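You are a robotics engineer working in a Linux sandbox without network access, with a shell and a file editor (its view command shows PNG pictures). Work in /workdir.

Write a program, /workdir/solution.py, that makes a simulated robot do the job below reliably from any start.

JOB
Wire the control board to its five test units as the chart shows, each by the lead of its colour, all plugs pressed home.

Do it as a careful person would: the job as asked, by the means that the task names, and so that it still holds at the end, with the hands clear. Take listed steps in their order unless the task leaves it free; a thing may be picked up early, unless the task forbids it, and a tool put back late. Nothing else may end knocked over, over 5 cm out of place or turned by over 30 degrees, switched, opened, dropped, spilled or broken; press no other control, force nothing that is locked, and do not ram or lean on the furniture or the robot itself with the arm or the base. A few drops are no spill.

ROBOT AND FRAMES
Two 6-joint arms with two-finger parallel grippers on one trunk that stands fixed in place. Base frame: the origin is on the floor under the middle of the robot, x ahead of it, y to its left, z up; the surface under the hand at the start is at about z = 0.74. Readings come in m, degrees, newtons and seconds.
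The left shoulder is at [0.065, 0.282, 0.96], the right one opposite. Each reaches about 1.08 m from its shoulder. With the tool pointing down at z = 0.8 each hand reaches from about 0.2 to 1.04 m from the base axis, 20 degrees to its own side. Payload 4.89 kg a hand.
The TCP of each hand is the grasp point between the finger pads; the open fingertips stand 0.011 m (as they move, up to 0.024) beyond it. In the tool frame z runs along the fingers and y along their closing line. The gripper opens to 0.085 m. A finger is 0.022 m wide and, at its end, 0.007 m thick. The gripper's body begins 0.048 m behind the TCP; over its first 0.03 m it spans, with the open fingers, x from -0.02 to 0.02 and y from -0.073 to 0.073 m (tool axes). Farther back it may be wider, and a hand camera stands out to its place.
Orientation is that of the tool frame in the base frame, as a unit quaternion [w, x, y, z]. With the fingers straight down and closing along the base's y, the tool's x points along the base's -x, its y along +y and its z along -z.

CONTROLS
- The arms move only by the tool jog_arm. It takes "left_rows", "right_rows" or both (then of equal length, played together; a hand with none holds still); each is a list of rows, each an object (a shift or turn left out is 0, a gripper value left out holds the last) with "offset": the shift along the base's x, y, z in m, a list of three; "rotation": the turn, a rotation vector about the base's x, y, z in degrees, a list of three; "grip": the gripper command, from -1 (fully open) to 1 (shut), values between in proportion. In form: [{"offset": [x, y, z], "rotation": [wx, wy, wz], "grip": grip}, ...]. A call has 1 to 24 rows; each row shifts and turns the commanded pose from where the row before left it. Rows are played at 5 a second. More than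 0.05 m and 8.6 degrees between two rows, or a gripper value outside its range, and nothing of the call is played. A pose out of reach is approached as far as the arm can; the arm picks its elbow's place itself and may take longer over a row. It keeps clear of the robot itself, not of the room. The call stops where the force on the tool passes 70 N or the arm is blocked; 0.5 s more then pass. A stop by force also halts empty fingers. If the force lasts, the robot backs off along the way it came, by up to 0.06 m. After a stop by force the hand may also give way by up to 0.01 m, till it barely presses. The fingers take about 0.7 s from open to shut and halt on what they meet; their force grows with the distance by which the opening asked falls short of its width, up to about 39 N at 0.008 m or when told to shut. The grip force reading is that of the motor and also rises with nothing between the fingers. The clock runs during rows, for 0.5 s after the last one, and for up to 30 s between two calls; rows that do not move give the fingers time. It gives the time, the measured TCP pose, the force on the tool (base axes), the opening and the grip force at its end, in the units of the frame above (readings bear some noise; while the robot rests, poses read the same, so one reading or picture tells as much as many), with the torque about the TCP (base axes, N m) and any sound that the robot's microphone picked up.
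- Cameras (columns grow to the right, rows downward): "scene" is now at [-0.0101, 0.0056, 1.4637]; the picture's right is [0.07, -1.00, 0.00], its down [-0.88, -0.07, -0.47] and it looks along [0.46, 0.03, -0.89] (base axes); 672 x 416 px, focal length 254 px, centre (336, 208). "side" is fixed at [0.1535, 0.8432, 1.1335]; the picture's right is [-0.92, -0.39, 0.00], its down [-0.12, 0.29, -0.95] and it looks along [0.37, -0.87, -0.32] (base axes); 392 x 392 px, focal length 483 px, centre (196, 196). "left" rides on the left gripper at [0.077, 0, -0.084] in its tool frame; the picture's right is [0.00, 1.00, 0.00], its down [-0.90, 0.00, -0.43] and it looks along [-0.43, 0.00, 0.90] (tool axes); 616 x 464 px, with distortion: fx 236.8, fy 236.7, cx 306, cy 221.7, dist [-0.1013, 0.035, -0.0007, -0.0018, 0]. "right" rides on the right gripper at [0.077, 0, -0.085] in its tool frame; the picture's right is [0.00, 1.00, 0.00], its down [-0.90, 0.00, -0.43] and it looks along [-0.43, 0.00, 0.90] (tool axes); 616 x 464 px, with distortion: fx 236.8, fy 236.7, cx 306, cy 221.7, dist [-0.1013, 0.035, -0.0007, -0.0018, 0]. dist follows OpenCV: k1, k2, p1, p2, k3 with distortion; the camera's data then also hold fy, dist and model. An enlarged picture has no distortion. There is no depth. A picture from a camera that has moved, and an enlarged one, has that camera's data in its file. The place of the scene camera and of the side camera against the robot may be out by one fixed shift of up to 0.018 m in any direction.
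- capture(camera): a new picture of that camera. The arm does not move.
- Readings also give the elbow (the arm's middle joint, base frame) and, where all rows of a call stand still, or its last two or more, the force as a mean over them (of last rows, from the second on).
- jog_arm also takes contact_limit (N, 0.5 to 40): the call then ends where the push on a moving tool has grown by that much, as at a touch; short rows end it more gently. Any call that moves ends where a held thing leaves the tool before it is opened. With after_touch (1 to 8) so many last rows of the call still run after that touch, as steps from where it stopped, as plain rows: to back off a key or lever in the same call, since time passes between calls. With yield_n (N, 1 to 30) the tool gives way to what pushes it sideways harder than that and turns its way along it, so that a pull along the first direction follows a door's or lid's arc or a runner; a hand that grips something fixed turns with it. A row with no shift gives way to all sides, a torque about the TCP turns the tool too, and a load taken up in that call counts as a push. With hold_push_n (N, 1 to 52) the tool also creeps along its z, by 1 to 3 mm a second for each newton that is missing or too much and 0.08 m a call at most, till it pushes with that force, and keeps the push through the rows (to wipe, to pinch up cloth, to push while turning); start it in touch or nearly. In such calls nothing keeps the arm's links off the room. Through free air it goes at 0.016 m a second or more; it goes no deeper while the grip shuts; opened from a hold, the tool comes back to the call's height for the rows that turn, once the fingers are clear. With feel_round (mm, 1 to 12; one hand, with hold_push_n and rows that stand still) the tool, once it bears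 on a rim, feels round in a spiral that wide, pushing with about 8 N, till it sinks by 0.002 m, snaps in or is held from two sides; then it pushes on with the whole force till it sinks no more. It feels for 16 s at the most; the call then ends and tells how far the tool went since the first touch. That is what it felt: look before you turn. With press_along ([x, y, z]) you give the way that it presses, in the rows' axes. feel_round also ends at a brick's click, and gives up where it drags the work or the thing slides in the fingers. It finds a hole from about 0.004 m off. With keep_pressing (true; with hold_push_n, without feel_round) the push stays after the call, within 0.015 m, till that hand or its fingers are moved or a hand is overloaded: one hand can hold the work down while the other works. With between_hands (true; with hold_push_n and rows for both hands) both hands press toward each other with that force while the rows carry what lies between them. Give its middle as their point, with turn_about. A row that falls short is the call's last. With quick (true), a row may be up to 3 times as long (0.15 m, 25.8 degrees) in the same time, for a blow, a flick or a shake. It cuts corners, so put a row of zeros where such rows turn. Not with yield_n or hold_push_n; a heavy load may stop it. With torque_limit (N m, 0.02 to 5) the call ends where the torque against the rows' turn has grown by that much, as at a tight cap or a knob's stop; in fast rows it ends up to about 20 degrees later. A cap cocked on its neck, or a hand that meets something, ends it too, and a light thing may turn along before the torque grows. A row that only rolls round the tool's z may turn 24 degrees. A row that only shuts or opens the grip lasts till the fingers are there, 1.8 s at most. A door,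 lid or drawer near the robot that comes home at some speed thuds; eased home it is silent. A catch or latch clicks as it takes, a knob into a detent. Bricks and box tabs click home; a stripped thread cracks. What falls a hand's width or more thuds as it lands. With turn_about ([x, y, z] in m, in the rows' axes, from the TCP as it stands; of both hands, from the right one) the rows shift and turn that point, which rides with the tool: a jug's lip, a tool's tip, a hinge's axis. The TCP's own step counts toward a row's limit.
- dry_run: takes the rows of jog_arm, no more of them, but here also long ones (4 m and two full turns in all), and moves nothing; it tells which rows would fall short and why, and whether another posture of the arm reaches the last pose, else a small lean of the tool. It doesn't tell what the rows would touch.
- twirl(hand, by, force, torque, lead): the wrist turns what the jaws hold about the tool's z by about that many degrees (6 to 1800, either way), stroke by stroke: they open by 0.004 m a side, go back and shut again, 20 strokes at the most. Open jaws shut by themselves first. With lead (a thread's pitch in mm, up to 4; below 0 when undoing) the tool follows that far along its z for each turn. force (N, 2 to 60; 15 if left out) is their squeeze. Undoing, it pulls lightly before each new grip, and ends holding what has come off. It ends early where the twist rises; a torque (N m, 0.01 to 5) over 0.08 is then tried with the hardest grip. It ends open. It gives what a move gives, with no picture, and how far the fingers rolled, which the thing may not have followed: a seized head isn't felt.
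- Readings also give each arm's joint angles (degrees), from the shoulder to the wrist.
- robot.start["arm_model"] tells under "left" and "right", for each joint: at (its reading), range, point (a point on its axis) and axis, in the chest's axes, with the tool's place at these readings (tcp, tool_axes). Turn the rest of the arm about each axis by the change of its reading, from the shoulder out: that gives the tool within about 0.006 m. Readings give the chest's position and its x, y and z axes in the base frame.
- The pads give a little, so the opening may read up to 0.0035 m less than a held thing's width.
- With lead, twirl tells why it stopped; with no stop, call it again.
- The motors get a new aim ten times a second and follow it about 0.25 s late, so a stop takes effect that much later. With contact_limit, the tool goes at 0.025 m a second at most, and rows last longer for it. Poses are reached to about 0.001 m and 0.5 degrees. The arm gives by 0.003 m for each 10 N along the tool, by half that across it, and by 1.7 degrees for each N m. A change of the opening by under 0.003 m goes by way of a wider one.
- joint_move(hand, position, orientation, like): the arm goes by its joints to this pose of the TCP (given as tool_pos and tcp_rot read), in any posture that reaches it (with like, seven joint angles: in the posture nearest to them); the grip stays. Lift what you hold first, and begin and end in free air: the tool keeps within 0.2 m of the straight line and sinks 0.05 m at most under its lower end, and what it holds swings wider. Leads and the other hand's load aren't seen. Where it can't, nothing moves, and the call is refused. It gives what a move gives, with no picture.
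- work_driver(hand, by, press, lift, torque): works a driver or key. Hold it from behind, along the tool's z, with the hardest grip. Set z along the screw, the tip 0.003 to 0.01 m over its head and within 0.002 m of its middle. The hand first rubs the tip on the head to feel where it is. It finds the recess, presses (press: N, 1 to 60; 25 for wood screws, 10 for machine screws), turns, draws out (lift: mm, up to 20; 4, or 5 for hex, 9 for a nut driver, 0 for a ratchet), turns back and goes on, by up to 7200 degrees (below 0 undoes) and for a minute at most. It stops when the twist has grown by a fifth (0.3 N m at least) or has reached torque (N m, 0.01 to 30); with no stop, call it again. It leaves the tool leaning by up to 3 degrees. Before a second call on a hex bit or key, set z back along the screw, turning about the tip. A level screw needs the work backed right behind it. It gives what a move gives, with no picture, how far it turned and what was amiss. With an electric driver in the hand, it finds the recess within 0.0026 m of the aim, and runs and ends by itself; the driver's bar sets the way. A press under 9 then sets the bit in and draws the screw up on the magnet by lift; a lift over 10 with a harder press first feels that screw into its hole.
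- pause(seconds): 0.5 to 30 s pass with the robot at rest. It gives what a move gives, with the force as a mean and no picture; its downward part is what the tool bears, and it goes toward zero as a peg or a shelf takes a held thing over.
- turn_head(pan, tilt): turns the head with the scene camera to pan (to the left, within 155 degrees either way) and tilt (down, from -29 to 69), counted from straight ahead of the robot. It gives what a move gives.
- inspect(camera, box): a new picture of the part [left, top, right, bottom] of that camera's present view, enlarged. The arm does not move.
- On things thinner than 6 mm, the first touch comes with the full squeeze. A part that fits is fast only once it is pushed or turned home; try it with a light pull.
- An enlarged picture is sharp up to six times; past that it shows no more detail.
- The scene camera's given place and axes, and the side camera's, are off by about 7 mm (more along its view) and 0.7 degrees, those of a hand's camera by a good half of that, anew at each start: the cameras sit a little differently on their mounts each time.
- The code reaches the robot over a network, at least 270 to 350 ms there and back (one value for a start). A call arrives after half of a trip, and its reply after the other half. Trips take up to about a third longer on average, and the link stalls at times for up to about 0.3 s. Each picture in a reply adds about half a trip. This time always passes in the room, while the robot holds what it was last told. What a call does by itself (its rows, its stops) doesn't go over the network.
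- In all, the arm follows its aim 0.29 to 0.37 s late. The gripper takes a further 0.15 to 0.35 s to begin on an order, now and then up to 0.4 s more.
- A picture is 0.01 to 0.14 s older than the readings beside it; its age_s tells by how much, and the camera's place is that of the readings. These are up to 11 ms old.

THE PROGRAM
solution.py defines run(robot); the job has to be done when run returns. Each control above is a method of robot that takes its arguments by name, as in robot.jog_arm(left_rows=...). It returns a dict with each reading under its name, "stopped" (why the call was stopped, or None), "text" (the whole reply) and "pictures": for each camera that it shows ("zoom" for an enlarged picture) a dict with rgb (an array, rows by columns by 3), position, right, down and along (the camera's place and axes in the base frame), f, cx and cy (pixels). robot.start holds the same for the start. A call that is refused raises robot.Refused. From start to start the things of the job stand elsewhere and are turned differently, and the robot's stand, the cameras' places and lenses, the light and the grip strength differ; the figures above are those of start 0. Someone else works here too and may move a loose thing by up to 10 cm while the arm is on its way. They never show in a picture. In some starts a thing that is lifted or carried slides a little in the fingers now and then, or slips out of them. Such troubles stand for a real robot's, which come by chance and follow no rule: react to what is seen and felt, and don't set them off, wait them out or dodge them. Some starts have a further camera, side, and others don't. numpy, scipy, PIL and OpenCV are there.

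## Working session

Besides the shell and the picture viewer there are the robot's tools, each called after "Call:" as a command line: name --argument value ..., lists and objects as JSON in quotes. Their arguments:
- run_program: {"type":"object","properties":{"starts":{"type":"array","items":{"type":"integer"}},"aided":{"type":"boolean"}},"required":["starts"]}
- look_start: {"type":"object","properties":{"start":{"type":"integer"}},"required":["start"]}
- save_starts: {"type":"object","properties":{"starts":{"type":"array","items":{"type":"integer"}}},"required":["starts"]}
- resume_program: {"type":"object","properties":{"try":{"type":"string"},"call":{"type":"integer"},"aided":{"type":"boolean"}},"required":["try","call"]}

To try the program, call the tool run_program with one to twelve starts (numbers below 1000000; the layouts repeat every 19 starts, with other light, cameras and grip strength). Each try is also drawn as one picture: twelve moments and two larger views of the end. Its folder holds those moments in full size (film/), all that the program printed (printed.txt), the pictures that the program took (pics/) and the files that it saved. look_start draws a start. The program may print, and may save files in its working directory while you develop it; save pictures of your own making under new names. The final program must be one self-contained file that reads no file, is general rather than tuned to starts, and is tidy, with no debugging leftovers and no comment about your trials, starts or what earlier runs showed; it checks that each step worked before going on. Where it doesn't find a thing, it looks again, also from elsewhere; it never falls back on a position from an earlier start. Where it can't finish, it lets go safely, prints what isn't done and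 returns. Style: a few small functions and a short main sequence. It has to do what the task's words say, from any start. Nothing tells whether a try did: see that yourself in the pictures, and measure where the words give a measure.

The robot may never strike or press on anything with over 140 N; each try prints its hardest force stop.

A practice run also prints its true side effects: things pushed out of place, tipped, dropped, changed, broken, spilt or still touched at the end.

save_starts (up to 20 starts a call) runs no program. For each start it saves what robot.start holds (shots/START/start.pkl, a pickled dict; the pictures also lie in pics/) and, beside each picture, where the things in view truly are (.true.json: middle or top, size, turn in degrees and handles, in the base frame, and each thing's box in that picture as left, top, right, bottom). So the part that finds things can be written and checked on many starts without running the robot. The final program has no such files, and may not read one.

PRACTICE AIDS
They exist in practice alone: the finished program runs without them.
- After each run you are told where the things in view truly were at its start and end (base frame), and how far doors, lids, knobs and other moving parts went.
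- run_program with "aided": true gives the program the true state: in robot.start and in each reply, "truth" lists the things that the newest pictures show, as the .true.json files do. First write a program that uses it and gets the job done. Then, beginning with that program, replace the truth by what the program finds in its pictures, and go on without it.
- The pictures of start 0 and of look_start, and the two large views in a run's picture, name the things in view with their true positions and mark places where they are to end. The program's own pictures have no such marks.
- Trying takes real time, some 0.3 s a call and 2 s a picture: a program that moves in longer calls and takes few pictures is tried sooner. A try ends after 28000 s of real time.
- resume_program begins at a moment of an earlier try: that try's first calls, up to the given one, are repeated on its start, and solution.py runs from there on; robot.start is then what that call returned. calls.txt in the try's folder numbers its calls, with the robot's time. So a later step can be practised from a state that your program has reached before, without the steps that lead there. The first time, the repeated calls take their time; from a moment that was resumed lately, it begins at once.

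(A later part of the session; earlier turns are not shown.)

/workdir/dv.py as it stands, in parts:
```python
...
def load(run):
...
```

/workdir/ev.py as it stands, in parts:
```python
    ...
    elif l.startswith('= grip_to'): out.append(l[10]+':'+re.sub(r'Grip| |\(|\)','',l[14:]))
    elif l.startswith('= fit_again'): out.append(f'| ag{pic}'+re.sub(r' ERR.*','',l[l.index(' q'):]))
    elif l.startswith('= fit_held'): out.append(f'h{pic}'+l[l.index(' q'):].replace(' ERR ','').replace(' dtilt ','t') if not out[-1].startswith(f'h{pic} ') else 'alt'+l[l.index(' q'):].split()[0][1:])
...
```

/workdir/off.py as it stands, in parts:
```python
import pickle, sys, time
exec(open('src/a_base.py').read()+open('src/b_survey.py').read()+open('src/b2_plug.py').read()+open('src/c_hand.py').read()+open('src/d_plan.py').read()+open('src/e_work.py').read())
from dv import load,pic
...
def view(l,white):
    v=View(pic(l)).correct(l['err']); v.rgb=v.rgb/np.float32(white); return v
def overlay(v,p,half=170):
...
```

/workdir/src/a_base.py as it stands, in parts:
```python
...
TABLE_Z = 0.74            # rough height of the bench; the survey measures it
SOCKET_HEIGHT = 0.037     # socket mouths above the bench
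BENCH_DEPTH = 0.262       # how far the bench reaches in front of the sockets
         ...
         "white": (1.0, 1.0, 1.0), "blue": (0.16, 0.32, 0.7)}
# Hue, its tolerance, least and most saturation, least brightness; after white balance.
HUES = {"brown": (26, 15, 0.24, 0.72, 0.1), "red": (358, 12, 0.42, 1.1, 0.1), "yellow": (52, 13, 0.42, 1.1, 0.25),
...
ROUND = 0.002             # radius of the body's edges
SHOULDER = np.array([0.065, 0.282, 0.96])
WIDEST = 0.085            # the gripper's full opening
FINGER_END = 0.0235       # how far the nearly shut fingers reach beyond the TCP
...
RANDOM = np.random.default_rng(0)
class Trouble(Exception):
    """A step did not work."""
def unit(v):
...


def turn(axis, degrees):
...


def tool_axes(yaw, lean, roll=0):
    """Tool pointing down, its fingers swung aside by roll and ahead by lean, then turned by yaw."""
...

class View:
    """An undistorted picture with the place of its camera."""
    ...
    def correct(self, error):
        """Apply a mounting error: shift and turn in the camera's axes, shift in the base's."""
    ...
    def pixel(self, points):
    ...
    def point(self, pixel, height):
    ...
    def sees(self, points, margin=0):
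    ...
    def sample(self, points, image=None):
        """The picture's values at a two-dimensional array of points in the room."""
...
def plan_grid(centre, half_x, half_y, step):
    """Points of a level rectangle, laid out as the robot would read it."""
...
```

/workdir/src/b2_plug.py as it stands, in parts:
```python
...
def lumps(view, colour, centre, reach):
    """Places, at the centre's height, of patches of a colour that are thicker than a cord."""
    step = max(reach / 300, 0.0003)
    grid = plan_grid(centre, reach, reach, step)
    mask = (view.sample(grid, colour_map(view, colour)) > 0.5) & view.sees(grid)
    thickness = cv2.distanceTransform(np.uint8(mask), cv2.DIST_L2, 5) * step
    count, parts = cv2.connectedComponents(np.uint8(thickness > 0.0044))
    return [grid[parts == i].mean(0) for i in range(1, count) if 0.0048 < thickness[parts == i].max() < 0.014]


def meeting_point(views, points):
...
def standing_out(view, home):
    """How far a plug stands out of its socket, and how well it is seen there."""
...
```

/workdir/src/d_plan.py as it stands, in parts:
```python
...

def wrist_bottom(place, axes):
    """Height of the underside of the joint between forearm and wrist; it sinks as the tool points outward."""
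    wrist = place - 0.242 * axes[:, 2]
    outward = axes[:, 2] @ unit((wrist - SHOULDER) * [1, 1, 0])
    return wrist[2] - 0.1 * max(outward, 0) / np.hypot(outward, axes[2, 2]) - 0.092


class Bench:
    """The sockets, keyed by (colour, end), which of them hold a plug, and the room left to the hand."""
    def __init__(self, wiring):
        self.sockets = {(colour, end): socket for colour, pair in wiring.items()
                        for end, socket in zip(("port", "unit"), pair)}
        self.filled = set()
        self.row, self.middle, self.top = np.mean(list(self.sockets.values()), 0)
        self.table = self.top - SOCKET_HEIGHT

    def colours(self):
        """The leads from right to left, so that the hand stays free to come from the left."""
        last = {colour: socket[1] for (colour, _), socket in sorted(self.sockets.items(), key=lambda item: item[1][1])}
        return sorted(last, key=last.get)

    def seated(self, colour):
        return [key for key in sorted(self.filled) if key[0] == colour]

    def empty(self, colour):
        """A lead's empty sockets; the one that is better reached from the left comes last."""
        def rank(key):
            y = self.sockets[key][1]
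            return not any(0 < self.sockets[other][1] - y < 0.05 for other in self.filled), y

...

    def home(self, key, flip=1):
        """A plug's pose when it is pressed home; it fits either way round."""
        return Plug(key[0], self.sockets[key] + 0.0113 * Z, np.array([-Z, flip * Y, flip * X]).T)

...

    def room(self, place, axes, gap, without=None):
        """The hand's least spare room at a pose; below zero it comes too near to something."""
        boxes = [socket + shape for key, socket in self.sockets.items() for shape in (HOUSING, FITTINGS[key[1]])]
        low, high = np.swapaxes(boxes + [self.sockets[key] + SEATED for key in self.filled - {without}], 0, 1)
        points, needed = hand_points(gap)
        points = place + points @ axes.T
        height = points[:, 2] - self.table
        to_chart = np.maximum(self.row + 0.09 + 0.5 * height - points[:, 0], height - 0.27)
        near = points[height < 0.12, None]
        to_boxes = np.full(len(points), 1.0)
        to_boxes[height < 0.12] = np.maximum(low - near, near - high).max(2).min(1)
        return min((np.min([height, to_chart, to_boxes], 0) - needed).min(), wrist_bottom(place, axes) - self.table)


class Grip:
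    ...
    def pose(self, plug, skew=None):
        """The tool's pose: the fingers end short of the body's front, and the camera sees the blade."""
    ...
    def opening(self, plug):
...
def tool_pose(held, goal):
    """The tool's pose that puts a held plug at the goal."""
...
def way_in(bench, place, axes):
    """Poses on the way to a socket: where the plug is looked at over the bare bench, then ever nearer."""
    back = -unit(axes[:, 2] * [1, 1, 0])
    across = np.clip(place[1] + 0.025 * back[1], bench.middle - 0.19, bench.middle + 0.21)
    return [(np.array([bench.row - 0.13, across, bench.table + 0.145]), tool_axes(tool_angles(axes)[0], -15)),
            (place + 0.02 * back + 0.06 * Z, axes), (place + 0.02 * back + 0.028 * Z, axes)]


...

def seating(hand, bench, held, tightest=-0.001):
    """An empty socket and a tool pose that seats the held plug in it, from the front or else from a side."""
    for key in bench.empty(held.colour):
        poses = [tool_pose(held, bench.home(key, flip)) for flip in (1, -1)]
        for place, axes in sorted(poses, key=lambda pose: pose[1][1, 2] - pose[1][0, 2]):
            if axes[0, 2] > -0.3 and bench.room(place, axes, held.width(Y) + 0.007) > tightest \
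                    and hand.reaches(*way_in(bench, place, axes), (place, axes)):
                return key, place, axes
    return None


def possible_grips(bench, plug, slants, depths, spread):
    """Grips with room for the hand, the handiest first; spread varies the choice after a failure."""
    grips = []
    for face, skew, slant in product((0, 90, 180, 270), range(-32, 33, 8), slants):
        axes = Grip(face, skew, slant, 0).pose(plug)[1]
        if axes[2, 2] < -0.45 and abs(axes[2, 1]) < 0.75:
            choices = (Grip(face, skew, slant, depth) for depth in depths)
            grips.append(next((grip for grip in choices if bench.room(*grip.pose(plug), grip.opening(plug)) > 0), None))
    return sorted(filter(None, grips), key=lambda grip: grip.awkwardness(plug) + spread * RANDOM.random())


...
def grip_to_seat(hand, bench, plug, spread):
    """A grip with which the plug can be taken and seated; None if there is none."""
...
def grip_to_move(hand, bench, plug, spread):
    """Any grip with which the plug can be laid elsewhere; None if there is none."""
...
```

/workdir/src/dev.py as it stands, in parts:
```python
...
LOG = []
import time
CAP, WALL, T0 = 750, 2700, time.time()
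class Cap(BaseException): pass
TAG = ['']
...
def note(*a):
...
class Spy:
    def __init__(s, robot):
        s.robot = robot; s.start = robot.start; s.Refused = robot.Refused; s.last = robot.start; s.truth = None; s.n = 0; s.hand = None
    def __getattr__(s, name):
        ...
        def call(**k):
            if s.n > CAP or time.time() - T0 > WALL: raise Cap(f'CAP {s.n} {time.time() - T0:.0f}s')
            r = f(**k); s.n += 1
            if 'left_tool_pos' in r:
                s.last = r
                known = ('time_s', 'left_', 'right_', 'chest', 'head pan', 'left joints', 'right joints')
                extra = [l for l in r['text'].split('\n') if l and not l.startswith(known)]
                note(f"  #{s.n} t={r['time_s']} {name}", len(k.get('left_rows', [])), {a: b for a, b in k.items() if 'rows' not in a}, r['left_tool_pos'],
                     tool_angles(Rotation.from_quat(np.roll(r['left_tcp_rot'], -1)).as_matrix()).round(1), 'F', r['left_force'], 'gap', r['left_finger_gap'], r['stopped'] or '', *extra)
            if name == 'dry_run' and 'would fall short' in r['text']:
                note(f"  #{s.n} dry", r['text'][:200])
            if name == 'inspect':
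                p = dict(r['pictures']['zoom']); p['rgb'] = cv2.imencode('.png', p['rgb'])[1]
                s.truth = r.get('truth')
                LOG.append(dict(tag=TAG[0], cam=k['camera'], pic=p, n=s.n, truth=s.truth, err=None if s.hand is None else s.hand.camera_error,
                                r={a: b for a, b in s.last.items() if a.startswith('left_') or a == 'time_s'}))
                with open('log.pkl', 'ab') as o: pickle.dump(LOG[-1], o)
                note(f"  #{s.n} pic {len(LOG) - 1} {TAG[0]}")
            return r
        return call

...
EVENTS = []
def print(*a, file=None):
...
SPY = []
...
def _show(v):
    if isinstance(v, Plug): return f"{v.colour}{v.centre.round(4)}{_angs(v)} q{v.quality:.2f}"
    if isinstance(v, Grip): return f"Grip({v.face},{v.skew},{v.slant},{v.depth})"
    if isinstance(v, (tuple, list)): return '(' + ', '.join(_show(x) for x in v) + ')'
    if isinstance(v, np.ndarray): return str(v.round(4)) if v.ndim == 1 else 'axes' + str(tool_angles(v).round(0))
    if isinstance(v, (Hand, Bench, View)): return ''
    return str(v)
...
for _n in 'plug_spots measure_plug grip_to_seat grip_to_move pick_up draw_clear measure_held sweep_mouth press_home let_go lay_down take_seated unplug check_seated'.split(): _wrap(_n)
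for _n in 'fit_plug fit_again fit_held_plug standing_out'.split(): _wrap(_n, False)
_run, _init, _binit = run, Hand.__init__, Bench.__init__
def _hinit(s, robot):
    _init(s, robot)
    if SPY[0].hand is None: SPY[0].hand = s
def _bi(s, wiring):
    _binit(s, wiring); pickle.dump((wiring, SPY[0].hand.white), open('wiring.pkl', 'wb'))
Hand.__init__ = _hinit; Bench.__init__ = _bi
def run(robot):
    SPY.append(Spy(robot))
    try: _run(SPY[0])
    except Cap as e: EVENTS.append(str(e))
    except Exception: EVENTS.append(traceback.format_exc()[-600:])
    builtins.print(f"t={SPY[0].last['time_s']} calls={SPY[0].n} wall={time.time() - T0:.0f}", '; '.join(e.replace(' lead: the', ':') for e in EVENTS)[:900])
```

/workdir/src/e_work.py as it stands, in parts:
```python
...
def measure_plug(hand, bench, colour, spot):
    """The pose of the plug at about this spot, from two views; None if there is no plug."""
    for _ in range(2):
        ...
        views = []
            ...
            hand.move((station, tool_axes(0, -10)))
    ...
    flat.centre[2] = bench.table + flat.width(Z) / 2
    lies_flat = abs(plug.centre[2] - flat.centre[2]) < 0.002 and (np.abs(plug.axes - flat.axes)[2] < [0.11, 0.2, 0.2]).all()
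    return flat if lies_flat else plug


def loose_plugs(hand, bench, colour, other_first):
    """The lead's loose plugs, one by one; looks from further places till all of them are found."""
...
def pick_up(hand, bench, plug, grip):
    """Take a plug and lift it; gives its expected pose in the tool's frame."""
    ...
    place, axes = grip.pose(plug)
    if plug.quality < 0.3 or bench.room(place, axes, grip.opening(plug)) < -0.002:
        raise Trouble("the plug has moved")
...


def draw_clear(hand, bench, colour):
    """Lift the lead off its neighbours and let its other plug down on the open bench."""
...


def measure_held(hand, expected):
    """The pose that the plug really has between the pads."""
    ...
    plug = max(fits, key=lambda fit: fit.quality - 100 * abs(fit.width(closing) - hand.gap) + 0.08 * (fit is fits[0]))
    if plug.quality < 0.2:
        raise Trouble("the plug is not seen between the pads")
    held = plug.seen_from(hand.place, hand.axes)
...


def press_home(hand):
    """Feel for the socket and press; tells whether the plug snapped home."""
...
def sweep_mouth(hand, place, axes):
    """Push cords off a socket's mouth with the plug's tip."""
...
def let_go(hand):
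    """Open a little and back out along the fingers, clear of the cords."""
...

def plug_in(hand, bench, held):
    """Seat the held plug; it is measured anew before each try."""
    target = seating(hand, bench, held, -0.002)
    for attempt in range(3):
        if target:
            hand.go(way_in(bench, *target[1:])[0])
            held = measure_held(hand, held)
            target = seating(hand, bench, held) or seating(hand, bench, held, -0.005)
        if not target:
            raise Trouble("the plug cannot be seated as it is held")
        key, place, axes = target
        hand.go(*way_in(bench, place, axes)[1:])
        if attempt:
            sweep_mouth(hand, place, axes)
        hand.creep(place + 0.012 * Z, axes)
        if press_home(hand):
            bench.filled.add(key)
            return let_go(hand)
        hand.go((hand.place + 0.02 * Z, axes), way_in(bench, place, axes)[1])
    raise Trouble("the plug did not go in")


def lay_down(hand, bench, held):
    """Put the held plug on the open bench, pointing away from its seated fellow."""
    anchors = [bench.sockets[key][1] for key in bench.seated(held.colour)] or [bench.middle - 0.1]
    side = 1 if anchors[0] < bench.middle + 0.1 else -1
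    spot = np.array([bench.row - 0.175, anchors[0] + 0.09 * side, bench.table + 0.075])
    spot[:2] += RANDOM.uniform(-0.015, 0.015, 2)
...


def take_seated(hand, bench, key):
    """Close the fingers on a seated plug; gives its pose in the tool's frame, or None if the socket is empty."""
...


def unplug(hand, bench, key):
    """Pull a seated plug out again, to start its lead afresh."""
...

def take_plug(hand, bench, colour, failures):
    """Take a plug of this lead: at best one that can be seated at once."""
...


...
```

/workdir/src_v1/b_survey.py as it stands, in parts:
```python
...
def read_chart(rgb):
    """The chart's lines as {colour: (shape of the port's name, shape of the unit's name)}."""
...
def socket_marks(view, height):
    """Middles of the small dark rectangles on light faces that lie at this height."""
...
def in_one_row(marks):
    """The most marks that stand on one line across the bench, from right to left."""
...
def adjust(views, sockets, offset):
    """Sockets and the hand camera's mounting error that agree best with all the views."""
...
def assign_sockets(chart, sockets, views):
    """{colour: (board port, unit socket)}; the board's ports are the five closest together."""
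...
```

```bash
cd /workdir; rm -rf src_v2; cp -r src src_v2; cat > src/c_hand.py <<'E'
# ---------------------------------------------------------------- the hands

def tool_angles(axes):
    """Yaw, lean and roll of a tool frame."""
    return Rotation.from_matrix(axes @ tool_axes(0, 0).T).as_euler("ZYX", degrees=True) * [1, -1, 1]


class Hand:
    """One hand: its moves, its readings and its camera. The other hand waits overhead while it works."""

    def __init__(self, robot, name):
        self.robot, self.name = robot, name
        self.side = 1 if name == "left" else -1
        self.other, self.parked = None, False
        self.reading = robot.start
        self.camera_error, self.white = np.zeros(9), 1.0
        self.lens = robot.start["pictures"][name]
        axes = np.array([self.lens[k] for k in ("right", "down", "along")]).T
        self.mount = (self.lens["position"] - self.place) @ self.axes, self.axes.T @ axes

    @property
    def place(self):
        return np.array(self.reading[self.name + "_tool_pos"])

    @property
    def axes(self):
        return Rotation.from_quat(np.roll(self.reading[self.name + "_tcp_rot"], -1)).as_matrix()

    @property
    def gap(self):
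        return self.reading[self.name + "_finger_gap"]

    def rows(self, poses, step=0.04, twist=8.0):
        """Rows that lead from the present pose through the given (place, axes) poses."""
        rows, place, axes = [], self.place, self.axes
        for goal, goal_axes in poses:
            first, last = tool_angles(axes), tool_angles(goal_axes)
            yaw, lean, roll = np.abs(last - first)
            count = int(max(np.linalg.norm(goal - place) / step, np.hypot(yaw + roll, lean) / twist)) + 1
            for angles in np.linspace(first, last, count + 1)[1:]:
                change = Rotation.from_matrix(tool_axes(*angles) @ axes.T).as_rotvec(degrees=True)
                rows.append({"offset": ((goal - place) / count).tolist(), "rotation": change.tolist()})
                axes = tool_axes(*angles)
            place = goal
        return rows

    def play(self, rows, **options):
        if not self.parked:
            self.other.park()
        for first in range(0, len(rows), 24):
            try:
                self.reading = self.robot.jog_arm(**{self.name + "_rows": rows[first:first + 24]}, **options)
            except self.robot.Refused as refusal:
                raise Trouble(f"a move was refused ({refusal})") from refusal
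            if self.reading["stopped"]:
                return False
        return True

    def park(self):
        if not self.parked:
            self.parked = True
            above = np.r_[self.place[:2], max(self.place[2], TABLE_Z + 0.22)]
            self.play(self.rows([(above, self.axes), (PARKING * [1, self.side, 1], tool_axes(0, 0))]))

    def move(self, *poses, **options):
        """Go through the poses; tells whether nothing stopped the hand."""
        self.parked = False
        return self.play(self.rows(poses) + [{}], **options)

    def go(self, *poses):
        if not self.move(*poses) or np.linalg.norm(self.place - poses[-1][0]) > 0.01:
            raise Trouble("the hand did not get through")

    def creep(self, place, axes):
        """Feel the way to a pose and take out what the joints' play leaves of an error."""
        for _ in range(3):
            if not self.move((place, axes), contact_limit=7) or np.linalg.norm(self.place - place) < 0.0009:
                break
        return np.linalg.norm(self.place - place)

    def rise(self, height):
        if self.place[2] < height - 0.005:
            self.move((np.r_[self.place[:2], height], self.axes))

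    def open_to(self, gap):
        self.play([{"grip": 1 - 2 * gap / WIDEST}, {}])

    def shut(self):
        self.play([{"grip": 1}, {}])

    def heard(self, sound):
        return any(sound in line for line in self.reading["text"].splitlines() if "heard" in line)

    def reaches(self, *poses):
        """Whether the arm can pass the poses, with a little to spare toward the trunk."""
        self.other.park()
        rows = self.rows([*poses, (poses[-1][0] - 0.008 * X, poses[-1][1])], 0.25, 40)
        try:
            return "would fall short" not in self.robot.dry_run(**{self.name + "_rows": rows})["text"]
        except self.robot.Refused:
            return False

    def look(self, centre, radius):
        """A picture from the hand's camera, enlarged around a point."""
        height, width = self.lens["rgb"].shape[:2]
        local = ((centre - self.place) @ self.axes - self.mount[0]) @ self.mount[1]
        lens = np.array([[self.lens["f"], 0, self.lens["cx"]], [0, self.lens["f"], self.lens["cy"]], Z])
        middle = cv2.projectPoints(local[None], np.zeros(3), np.zeros(3), lens,
                                   np.array(self.lens.get("dist", np.zeros(5)), float))[0].ravel()
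        half = np.array([4 / 3, 1]) * np.clip(self.lens["f"] * radius / max(local[2], 0.05), 39, height / 2.1)
        middle = np.clip(middle, half, [width, height] - half)
        box = np.r_[middle - half, middle + half].round().astype(int).tolist()
        picture = self.robot.inspect(camera=self.name, box=box)["pictures"]["zoom"]
        return View(picture, self.white).correct(self.camera_error)


def look_at_chart(robot):
    """Read the chart with the head's camera, from several angles if need be."""
    for pan, tilt, reach in ((0, 50, 0.4), (0, 42, 0.3), (-8, 46, 0.3), (8, 46, 0.3), (0, 40, 0.55)):
        robot.turn_head(pan=pan, tilt=tilt)
        scene = View(robot.capture(camera="scene")["pictures"]["scene"])
        corners = [[x, y + 0.012 * pan, z] for x, z in ((0.55, TABLE_Z), (0.85, 1.03)) for y in (-reach, reach)]
        pixels = np.clip(scene.pixel(np.array(corners)), 0, scene.rgb.shape[1::-1])
        box = np.r_[pixels.min(0), pixels.max(0)].astype(int).tolist()
        try:
            return read_chart(View(robot.inspect(camera="scene", box=box)["pictures"]["zoom"]).rgb)
        except Trouble:
            continue
    raise Trouble("the chart could not be read")


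def find_row(hand):
    """Rough places of the ten sockets."""
    height, marks = TABLE_Z + SOCKET_HEIGHT, []
    for x, y in ((0.47, -0.17), (0.47, 0.0), (0.47, 0.17), (0.42, 0.28), (0.51, 0.1), (0.51, -0.08), (0.42, -0.28)):
        hand.move((np.array([x, y, 0.93]), tool_axes(0, 0)))
        for mark in socket_marks(hand.look(np.array([x - 0.01, y, height]), 0.13), height):
            if all(np.linalg.norm(mark - other) > 0.016 for other in marks):
                marks.append(mark)
        if len(in_one_row(marks)) == 10:
            return in_one_row(marks)
    raise Trouble("the ten sockets were not found")


def measure_row(hand, row):
    """Measure the sockets and calibrate the hand's camera on them; gives them and the views taken."""
    stations = [(row[8:], 0, 0), (row[6:9], 0, 35), (row[3:8], -70, -10), (row[3:8], 0, 0), (row[3:8], 70, -10),
                (row[3:8], 0, -40), (row[:3], 0, 0), (row[1:4], 0, 35)]
    views, mounts, gaps = [], [], []
    for group, yaw, lean in stations:
        middle = group.mean(0)
        ahead = (0.012 + 0.001 * abs(lean)) * (-1 if lean > 0 else 1)
        hand.move((middle + 0.1 * Z + ahead * turn(Z, yaw) @ X, tool_axes(yaw, lean)))
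        views.append(hand.look(middle - 0.01 * X, 0.085))
        mounts.append(np.c_[views[-1].given[1], np.eye(3)])
        gaps.append(views[-1].given[0] - hand.place)
    offset = -np.linalg.lstsq(np.vstack(mounts), np.hstack(gaps), rcond=None)[0][3:]
    sockets, hand.camera_error = adjust(views, row, offset)
    hand.white *= np.median(views[6].sample(plan_grid(sockets[1] - 0.011 * X, 0.003, 0.015, 0.001)), axis=(0, 1))
    return sockets, views


def survey(left, right):
    """Read the chart, let both hands measure the sockets and tell which lead goes where."""
    left.park()
    right.park()
    chart = look_at_chart(left.robot)
    first, first_views = measure_row(right, find_row(right))
    second, second_views = measure_row(left, first)
    return assign_sockets(chart, (first + second) / 2, first_views + second_views)


E
python3 - <<'E'
p='src/a_base.py'; s=open(p).read()
s=s.replace("SHOULDER = np.array([0.065, 0.282, 0.96])\n","SHOULDER = np.array([0.065, 0.282, 0.96])     # of the left arm, as is PARKING\nPARKING = np.array([0.45, 0.33, 1.38])\n")
s=s.replace("# Hue, its tolerance","ORDER = ("'"red", "brown", "white", "yellow", "blue")\n# Hue, its tolerance')
open(p,'w').write(s)

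p='src/b2_plug.py'; s=open(p).read()
s=s.replace('''    count, parts = cv2.connectedComponents(np.uint8(thickness > 0.0044))
    return [grid[parts == i].mean(0) for i in range(1, count) if 0.0048 < thickness[parts == i].max() < 0.014]
''','''    count, parts = cv2.connectedComponents(np.uint8(thickness > 0.0044))
    cores = [parts == i for i in range(1, count)]
    return [grid[core].mean(0) for core in cores if core.sum() * step ** 2 > 2e-5 and thickness[core].max() < 0.014]
''')
open(p,'w').write(s)

p='src/d_plan.py'; s=open(p).read()
s=s.replace('''def wrist_bottom(place, axes):''','''def wrist_bottom(hand, place, axes):''').replace("unit((wrist - SHOULDER) * [1, 1, 0])","unit((wrist - SHOULDER * [1, hand.side, 1]) * [1, 1, 0])")
a=s.index("    def colours(self):"); b=s.index("    def home(self")
s=s[:a]+'''    def seated(self, colour):
        return [(colour, end) for end in ("port", "unit") if (colour, end) in self.filled]

    def empty(self, colour):
        """A lead's empty sockets; the port first, for a unit can also be reached from the side."""
        return [(colour, end) for end in ("port", "unit") if (colour, end) not in self.filled]

'''+s[b:]
s=s.replace("def room(self, place, axes, gap, without=None):","def room(self, hand, place, axes, gap):").replace("self.filled - {without}","self.filled")
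s=s.replace("        return min((np.min([height, to_chart, to_boxes], 0) - needed).min(), wrist_bottom(place, axes) - self.table)",
"        spare = np.min([height, to_chart, to_boxes], 0) - needed\n        return min(spare.min(), wrist_bottom(hand, place, axes) - self.table)")
s=s.replace("bench.middle - 0.19, bench.middle + 0.21","bench.middle - 0.21, bench.middle + 0.21")
a=s.index("def seating("); b=s.index("def possible_grips")
s=s[:a]+'''def seating(hand, bench, held, tightest=-0.001):
    """An empty socket and a tool pose that seats the held plug, from the front or the side away from its cord."""
    for key in bench.empty(held.colour):
        poses = [tool_pose(held, bench.home(key, flip)) for flip in (1, -1)]
        for place, axes in sorted(poses, key=lambda pose: hand.side * pose[1][1, 2]):
            wraps = any(axes[1, 2] * np.sign(bench.sockets[other][1] - place[1]) < -0.2
                        for other in bench.seated(held.colour))
            if axes[0, 2] > -0.2 and not wraps and bench.room(hand, place, axes, held.width(Y) + 0.007) > tightest \\
                    and hand.reaches(*way_in(bench, place, axes), (place, axes)):
                return key, place, axes
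    return None


'''+s[b:]
s=s.replace("def possible_grips(bench, plug,","def possible_grips(hand, bench, plug,").replace("possible_grips(bench, plug,","possible_grips(hand, bench, plug,")
s=s.replace('''            grips.append(next((grip for grip in choices if bench.room(*grip.pose(plug), grip.opening(plug)) > 0), None))''',
'''            roomy = (grip for grip in choices if bench.room(hand, *grip.pose(plug), grip.opening(plug)) > 0)
            grips.append(next(roomy, None))''')
open(p,'w').write(s)

p='src/e_work.py'; s=open(p).read()
s=s.replace("abs(plug.centre[2] - flat.centre[2]) < 0.002 and (np.abs(plug.axes - flat.axes)[2] < [0.11, 0.2, 0.2]).all()","abs(plug.centre[2] - flat.centre[2]) < 0.0035 and np.all(np.abs(plug.axes - flat.axes)[2] < [0.13, 0.26, 0.26])")
s=s.replace("bench.room(place, axes, grip.opening(plug)) < -0.002","bench.room(hand, place, axes, grip.opening(plug)) < -0.008")
s=s.replace("if plug.quality < 0.3 or bench.room","if plug.quality < 0.2 or bench.room")
a=s.index("def draw_clear("); b=s.index("def measure_held")
s=s[:a]+'''def draw_clear(hand, bench, colour, spread):
    """Lift the lead off its neighbours and let its other plug down on the open bench."""
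    x, y = bench.row - 0.2, bench.sockets[colour, "port"][1] - 0.08 + spread * RANDOM.uniform(-0.02, 0.06)
    axes = tool_axes(spread * RANDOM.uniform(-20, 20), -15)
    hand.move(*[(bench.table * Z + place, axes) for place in ((x, hand.place[1], 0.33), (x, y, 0.33), (x, y, 0.15))])


'''+s[b:]
s=s.replace("if plug.quality < 0.2:\n        raise Trouble(\"the plug is not seen","if plug.quality < 0:\n        raise Trouble(\"the plug is not seen")
a=s.index("def plug_in("); b=s.index("def lay_down")
s=s[:a]+'''def plug_in(hand, bench, held):
    """Seat the held plug. It is measured before each try; later tries aim off along the camera's line of sight."""
    target = seating(hand, bench, held, -0.002)
    for off in (0, 0.003, -0.003):
        if target:
            hand.go(way_in(bench, *target[1:])[0])
            held = measure_held(hand, held)
            target = seating(hand, bench, held) or seating(hand, bench, held, -0.005)
        if not target:
            raise Trouble("the plug cannot be seated as it is held")
        key, place, axes = target
        place = place - off * unit(axes[:, 2] * [1, 1, 0])
        hand.go(*way_in(bench, place, axes)[1:])
        if off:
            sweep_mouth(hand, place, axes)
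        hand.creep(place + 0.012 * Z, axes)
        if press_home(hand):
            bench.filled.add(key)
            return let_go(hand)
        hand.go((hand.place + 0.02 * Z, axes), way_in(bench, place, axes)[1])
    raise Trouble("the plug did not go in")


'''+s[b:]
s=s.replace('''[bench.middle - 0.1]
    side = 1 if anchors[0] < bench.middle + 0.1 else -1
    spot = np.array([bench.row - 0.175,''','''[bench.middle - 0.2]
    side = 1 if anchors[0] < bench.middle - 0.1 else -1
    spot = np.array([bench.row - 0.18,''')
a=s.index("def take_plug(")
s=s[:a]+'''def take_plug(hands, bench, colour, failures):
    """Take a plug of this lead, at best so that it can be seated at once; gives the hand and what it holds."""
    spread, awkward, seated = 1.5 * min(failures, 2), [], bench.seated(colour)
    if seated and bench.sockets[colour, "unit"][1] < bench.middle:
        hands = hands[::-1]
    if not seated or failures % 4 < 3:
        for plug in loose_plugs(hands[0], bench, colour, other_first=failures % 2):
            for hand in hands:
                grip = grip_to_seat(hand, bench, plug, spread)
                if grip:
                    return hand, pick_up(hand, bench, plug, grip)
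            awkward.append(plug)
    if (colour, "unit") not in seated:
        for plug, hand in product(awkward, hands):
            grip = grip_to_move(hand, bench, plug, spread)
            if grip:
                return hand, pick_up(hand, bench, plug, grip)
    if not seated:
        raise Trouble("no plug was found that can be taken")
    hand = hand_across(hands, bench, seated[0])
    return hand, unplug(hand, bench, seated[0])


def connect_lead(hands, bench, colour):
    """Seat the lead's loose plugs; one that will not go in is laid down and taken anew."""
    failures = 0
    while bench.empty(colour) and failures < 9:
        hand, seated = None, bench.seated(colour)
        try:
            hand, held = take_plug(hands, bench, colour, failures)
            if not bench.seated(colour):
                failures += len(seated)
                draw_clear(hand, bench, colour, min(3 * failures, 3))
            plug_in(hand, bench, held)
        except Trouble as trouble:
            failures += 1
            print(f"{colour} lead: {trouble}")
            if hand and hand.gap > 0.003:
                lay_down(hand, bench, held)


def looks_seated(hand, bench, key):
    home = bench.home(key)
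    hand.rise(bench.table + 0.21)
    for aside in (0, -0.06, 0.06):
        hand.move((home.centre + [-0.1, aside, 0.17], tool_axes(0, 12)))
        out, quality = standing_out(hand.look(home.centre, 0.03), home)
        if quality > 0.15:
            return out < 0.0015
    return False


def check_seated(hands, bench):
    """Look at each seated plug; feel for those in doubt and press them home again."""
    keys = sorted(bench.filled, key=lambda key: bench.sockets[key][1])
    for key in [key for key in keys if not looks_seated(hands[0], bench, key)]:
        hand = hand_across(hands, bench, key)
        try:
            if take_seated(hand, bench, key):
                press_home(hand)
            else:
                bench.filled.discard(key)
            let_go(hand)
        except Trouble as trouble:
            print(f"{key[0]} lead: {trouble}")


def run(robot):
    hands = left, right = Hand(robot, "left"), Hand(robot, "right")
    left.other, right.other = right, left
    try:
        bench = Bench(survey(left, right))
    except Trouble as trouble:
        print(f"Nothing is wired: {trouble}.")
        return
    for _ in range(3):
        for colour in ORDER:
            connect_lead(hands, bench, colour)
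        check_seated(hands, bench)
        if len(bench.filled) == len(bench.sockets):
            break
    left.park()
    right.park()
    missing = [" ".join(key) for key in bench.sockets if key not in bench.filled]
    print("Not plugged in: " + ", ".join(missing) if missing else "All five leads are plugged in.")
'''
s=s.replace('''def take_seated(''','''def hand_across(hands, bench, key):
    """The hand with more room in front of a socket: that of the other side."""
    return min(hands, key=lambda hand: hand.side * (bench.sockets[key][1] - 0.1))


def take_seated(''')
open(p,'w').write(s)

p='src/dev.py'; s=open(p).read()
a=s.index("            if 'left_tool_pos' in r:"); b=s.index("            return r\n        return call")
s=s[:a]+'''            H = 'right' if 'right_rows' in k or k.get('camera') == 'right' else 'left'
            if 'left_tool_pos' in r:
                s.last = r
                known = ('time_s', 'left_', 'right_', 'chest', 'head pan', 'left joints', 'right joints')
                extra = [l for l in r['text'].split('\\n') if l and not l.startswith(known)]
                note(f"  #{s.n} t={r['time_s']} {H[0].upper()}", len(k.get(H + '_rows', [])), {a: b for a, b in k.items() if 'rows' not in a} or '', r[H + '_tool_pos'],
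                     tool_angles(Rotation.from_quat(np.roll(r[H + '_tcp_rot'], -1)).as_matrix()).round(0), 'F', r[H + '_force'], 'gap', r[H + '_finger_gap'], r['stopped'] or '', *extra)
            if name == 'dry_run' and 'would fall short' in r['text']:
                note(f"  #{s.n} dry", r['text'][:200])
            if name == 'inspect':
                p = dict(r['pictures']['zoom']); p['rgb'] = cv2.imencode('.png', p['rgb'])[1]
                s.truth = r.get('truth'); h = s.hands[H]
                LOG.append(dict(tag=TAG[0], cam=k['camera'], pic=p, n=s.n, truth=s.truth, err=h.camera_error, white=h.white,
                                r={a.replace(H, 'left'): b for a, b in s.last.items() if a.startswith(H + '_') or a == 'time_s'}))
                with open('log.pkl', 'ab') as o: pickle.dump(LOG[-1], o)
                note(f"  #{s.n} pic {len(LOG) - 1} {TAG[0]}")
'''+s[b:]
s=s.replace("s.hand = None","s.hands = {}")
s=s.replace('''def _hinit(s, robot):
    _init(s, robot)
    if SPY[0].hand is None: SPY[0].hand = s''','''def _hinit(s, robot, name):
    _init(s, robot, name); SPY[0].hands[name] = s''').replace("SPY[0].hand.white","SPY[0].hands['left'].white")
s=s.replace("    if isinstance(v, (Hand, Bench, View)): return ''","    if isinstance(v, Hand): return v.name\n    if isinstance(v, (Bench, View)): return ''")
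s=s.replace("for _n in 'fit_plug fit_again fit_held_plug standing_out'","for _n in 'fit_plug fit_again fit_held_plug standing_out adjust'")
s=s.replace("isinstance(v, np.ndarray): return str(v.round(4)) if v.ndim == 1 else","isinstance(v, np.ndarray): return str(v.round(4).tolist() if v.ndim > 1 else v.round(4)) if v.shape != (3, 3) else")
s=s.replace("'; '.join(e.replace(' lead: the', ':') for e in EVENTS)[:900]","'; '.join(e.replace(' lead: the', ':')[-300:] for e in dict.fromkeys(EVENTS))[:600]")
s=s.replace("CAP, WALL, T0 = 750, 2700","CAP, WALL, T0 = 800, 2700")
open(p,'w').write(s)
p='off.py'; s=open(p).read()
s=s.replace("v.rgb=v.rgb/np.float32(white)","v.rgb=v.rgb/np.float32(l.get('white',white))")
open(p,'w').write(s)
p='ev.py'; s=open(p).read()
s=s.replace("    elif l.startswith('= fit_again')","    elif l.startswith('pick_up right'): out.append('R')\n    elif l.startswith('= fit_again')")
open(p,'w').write(s)
E
./build.sh dev.py; cat > t22.py <<'E'
from off import *
# lumps in the overview pictures against the truth
tot={}
for s in range(8,14):
    run=f'012_start{s}'; L=load('runs/'+run); wiring,W=pickle.load(open(f'runs/{run}/wiring.pkl','rb')); B=Bench(wiring); k=0
    for i,l in enumerate(L[:110]):
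        if not l['tag'].startswith('plug_spots'): continue
        c=l['tag'].split()[1]; v=view(l,W); P=l['r']['left_tool_pos']; side=-0.19 if k%2==0 else 0.19; k+=1
        ce=np.array([P[0]-0.1,P[1]+side,B.table+0.01]); sp=[p for p in lumps(v,c,ce,0.3) if p[0]>B.row-BENCH_DEPTH and abs(p[1])<0.55]
        T=[t['centre'] for t in l['truth'] if t['name']==c+' plug' and t['centre'][2]<0.77 and t['centre'][2]>0.7 and v.sees(t['centre'],15) and abs(t['centre'][1]-ce[1])<0.28]
        hit=[any(np.linalg.norm((p-t)[:2])<0.012 for p in sp) for t in T]
        false=[p for p in sp if p[0]<B.row-0.06 and abs(p[1]-B.middle)<0.4 and not any(np.linalg.norm((p-t)[:2])<0.012 for t in T)]
        a=tot.setdefault(c,[0,0,0,0]); a[0]+=len(T); a[1]+=sum(hit); a[2]+=len(false); a[3]+=1
        if c=='white' and (false or not all(hit)): print(s,i,hit,[((p-[B.row,0,0])[:2]*1e3).round().tolist() for p in false])
print(tot)
E
python3 t22.py
```

```text
1143 ../solution.py
10 12 [] [[-72.0, 139.0], [-81.0, 45.0], [-128.0, 36.0]]
10 13 [True, True] [[-82.0, 45.0], [-128.0, 36.0]]
12 12 [] [[-91.0, 7.0], [-138.0, 15.0]]
12 13 [True, True] [[-139.0, 15.0]]
{'white': [32, 32, 8, 36], 'blue': [39, 39, 14, 40], 'yellow': [35, 35, 0, 36], 'brown': [81, 81, 2, 61], 'red': [9, 9, 0, 36]}
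```

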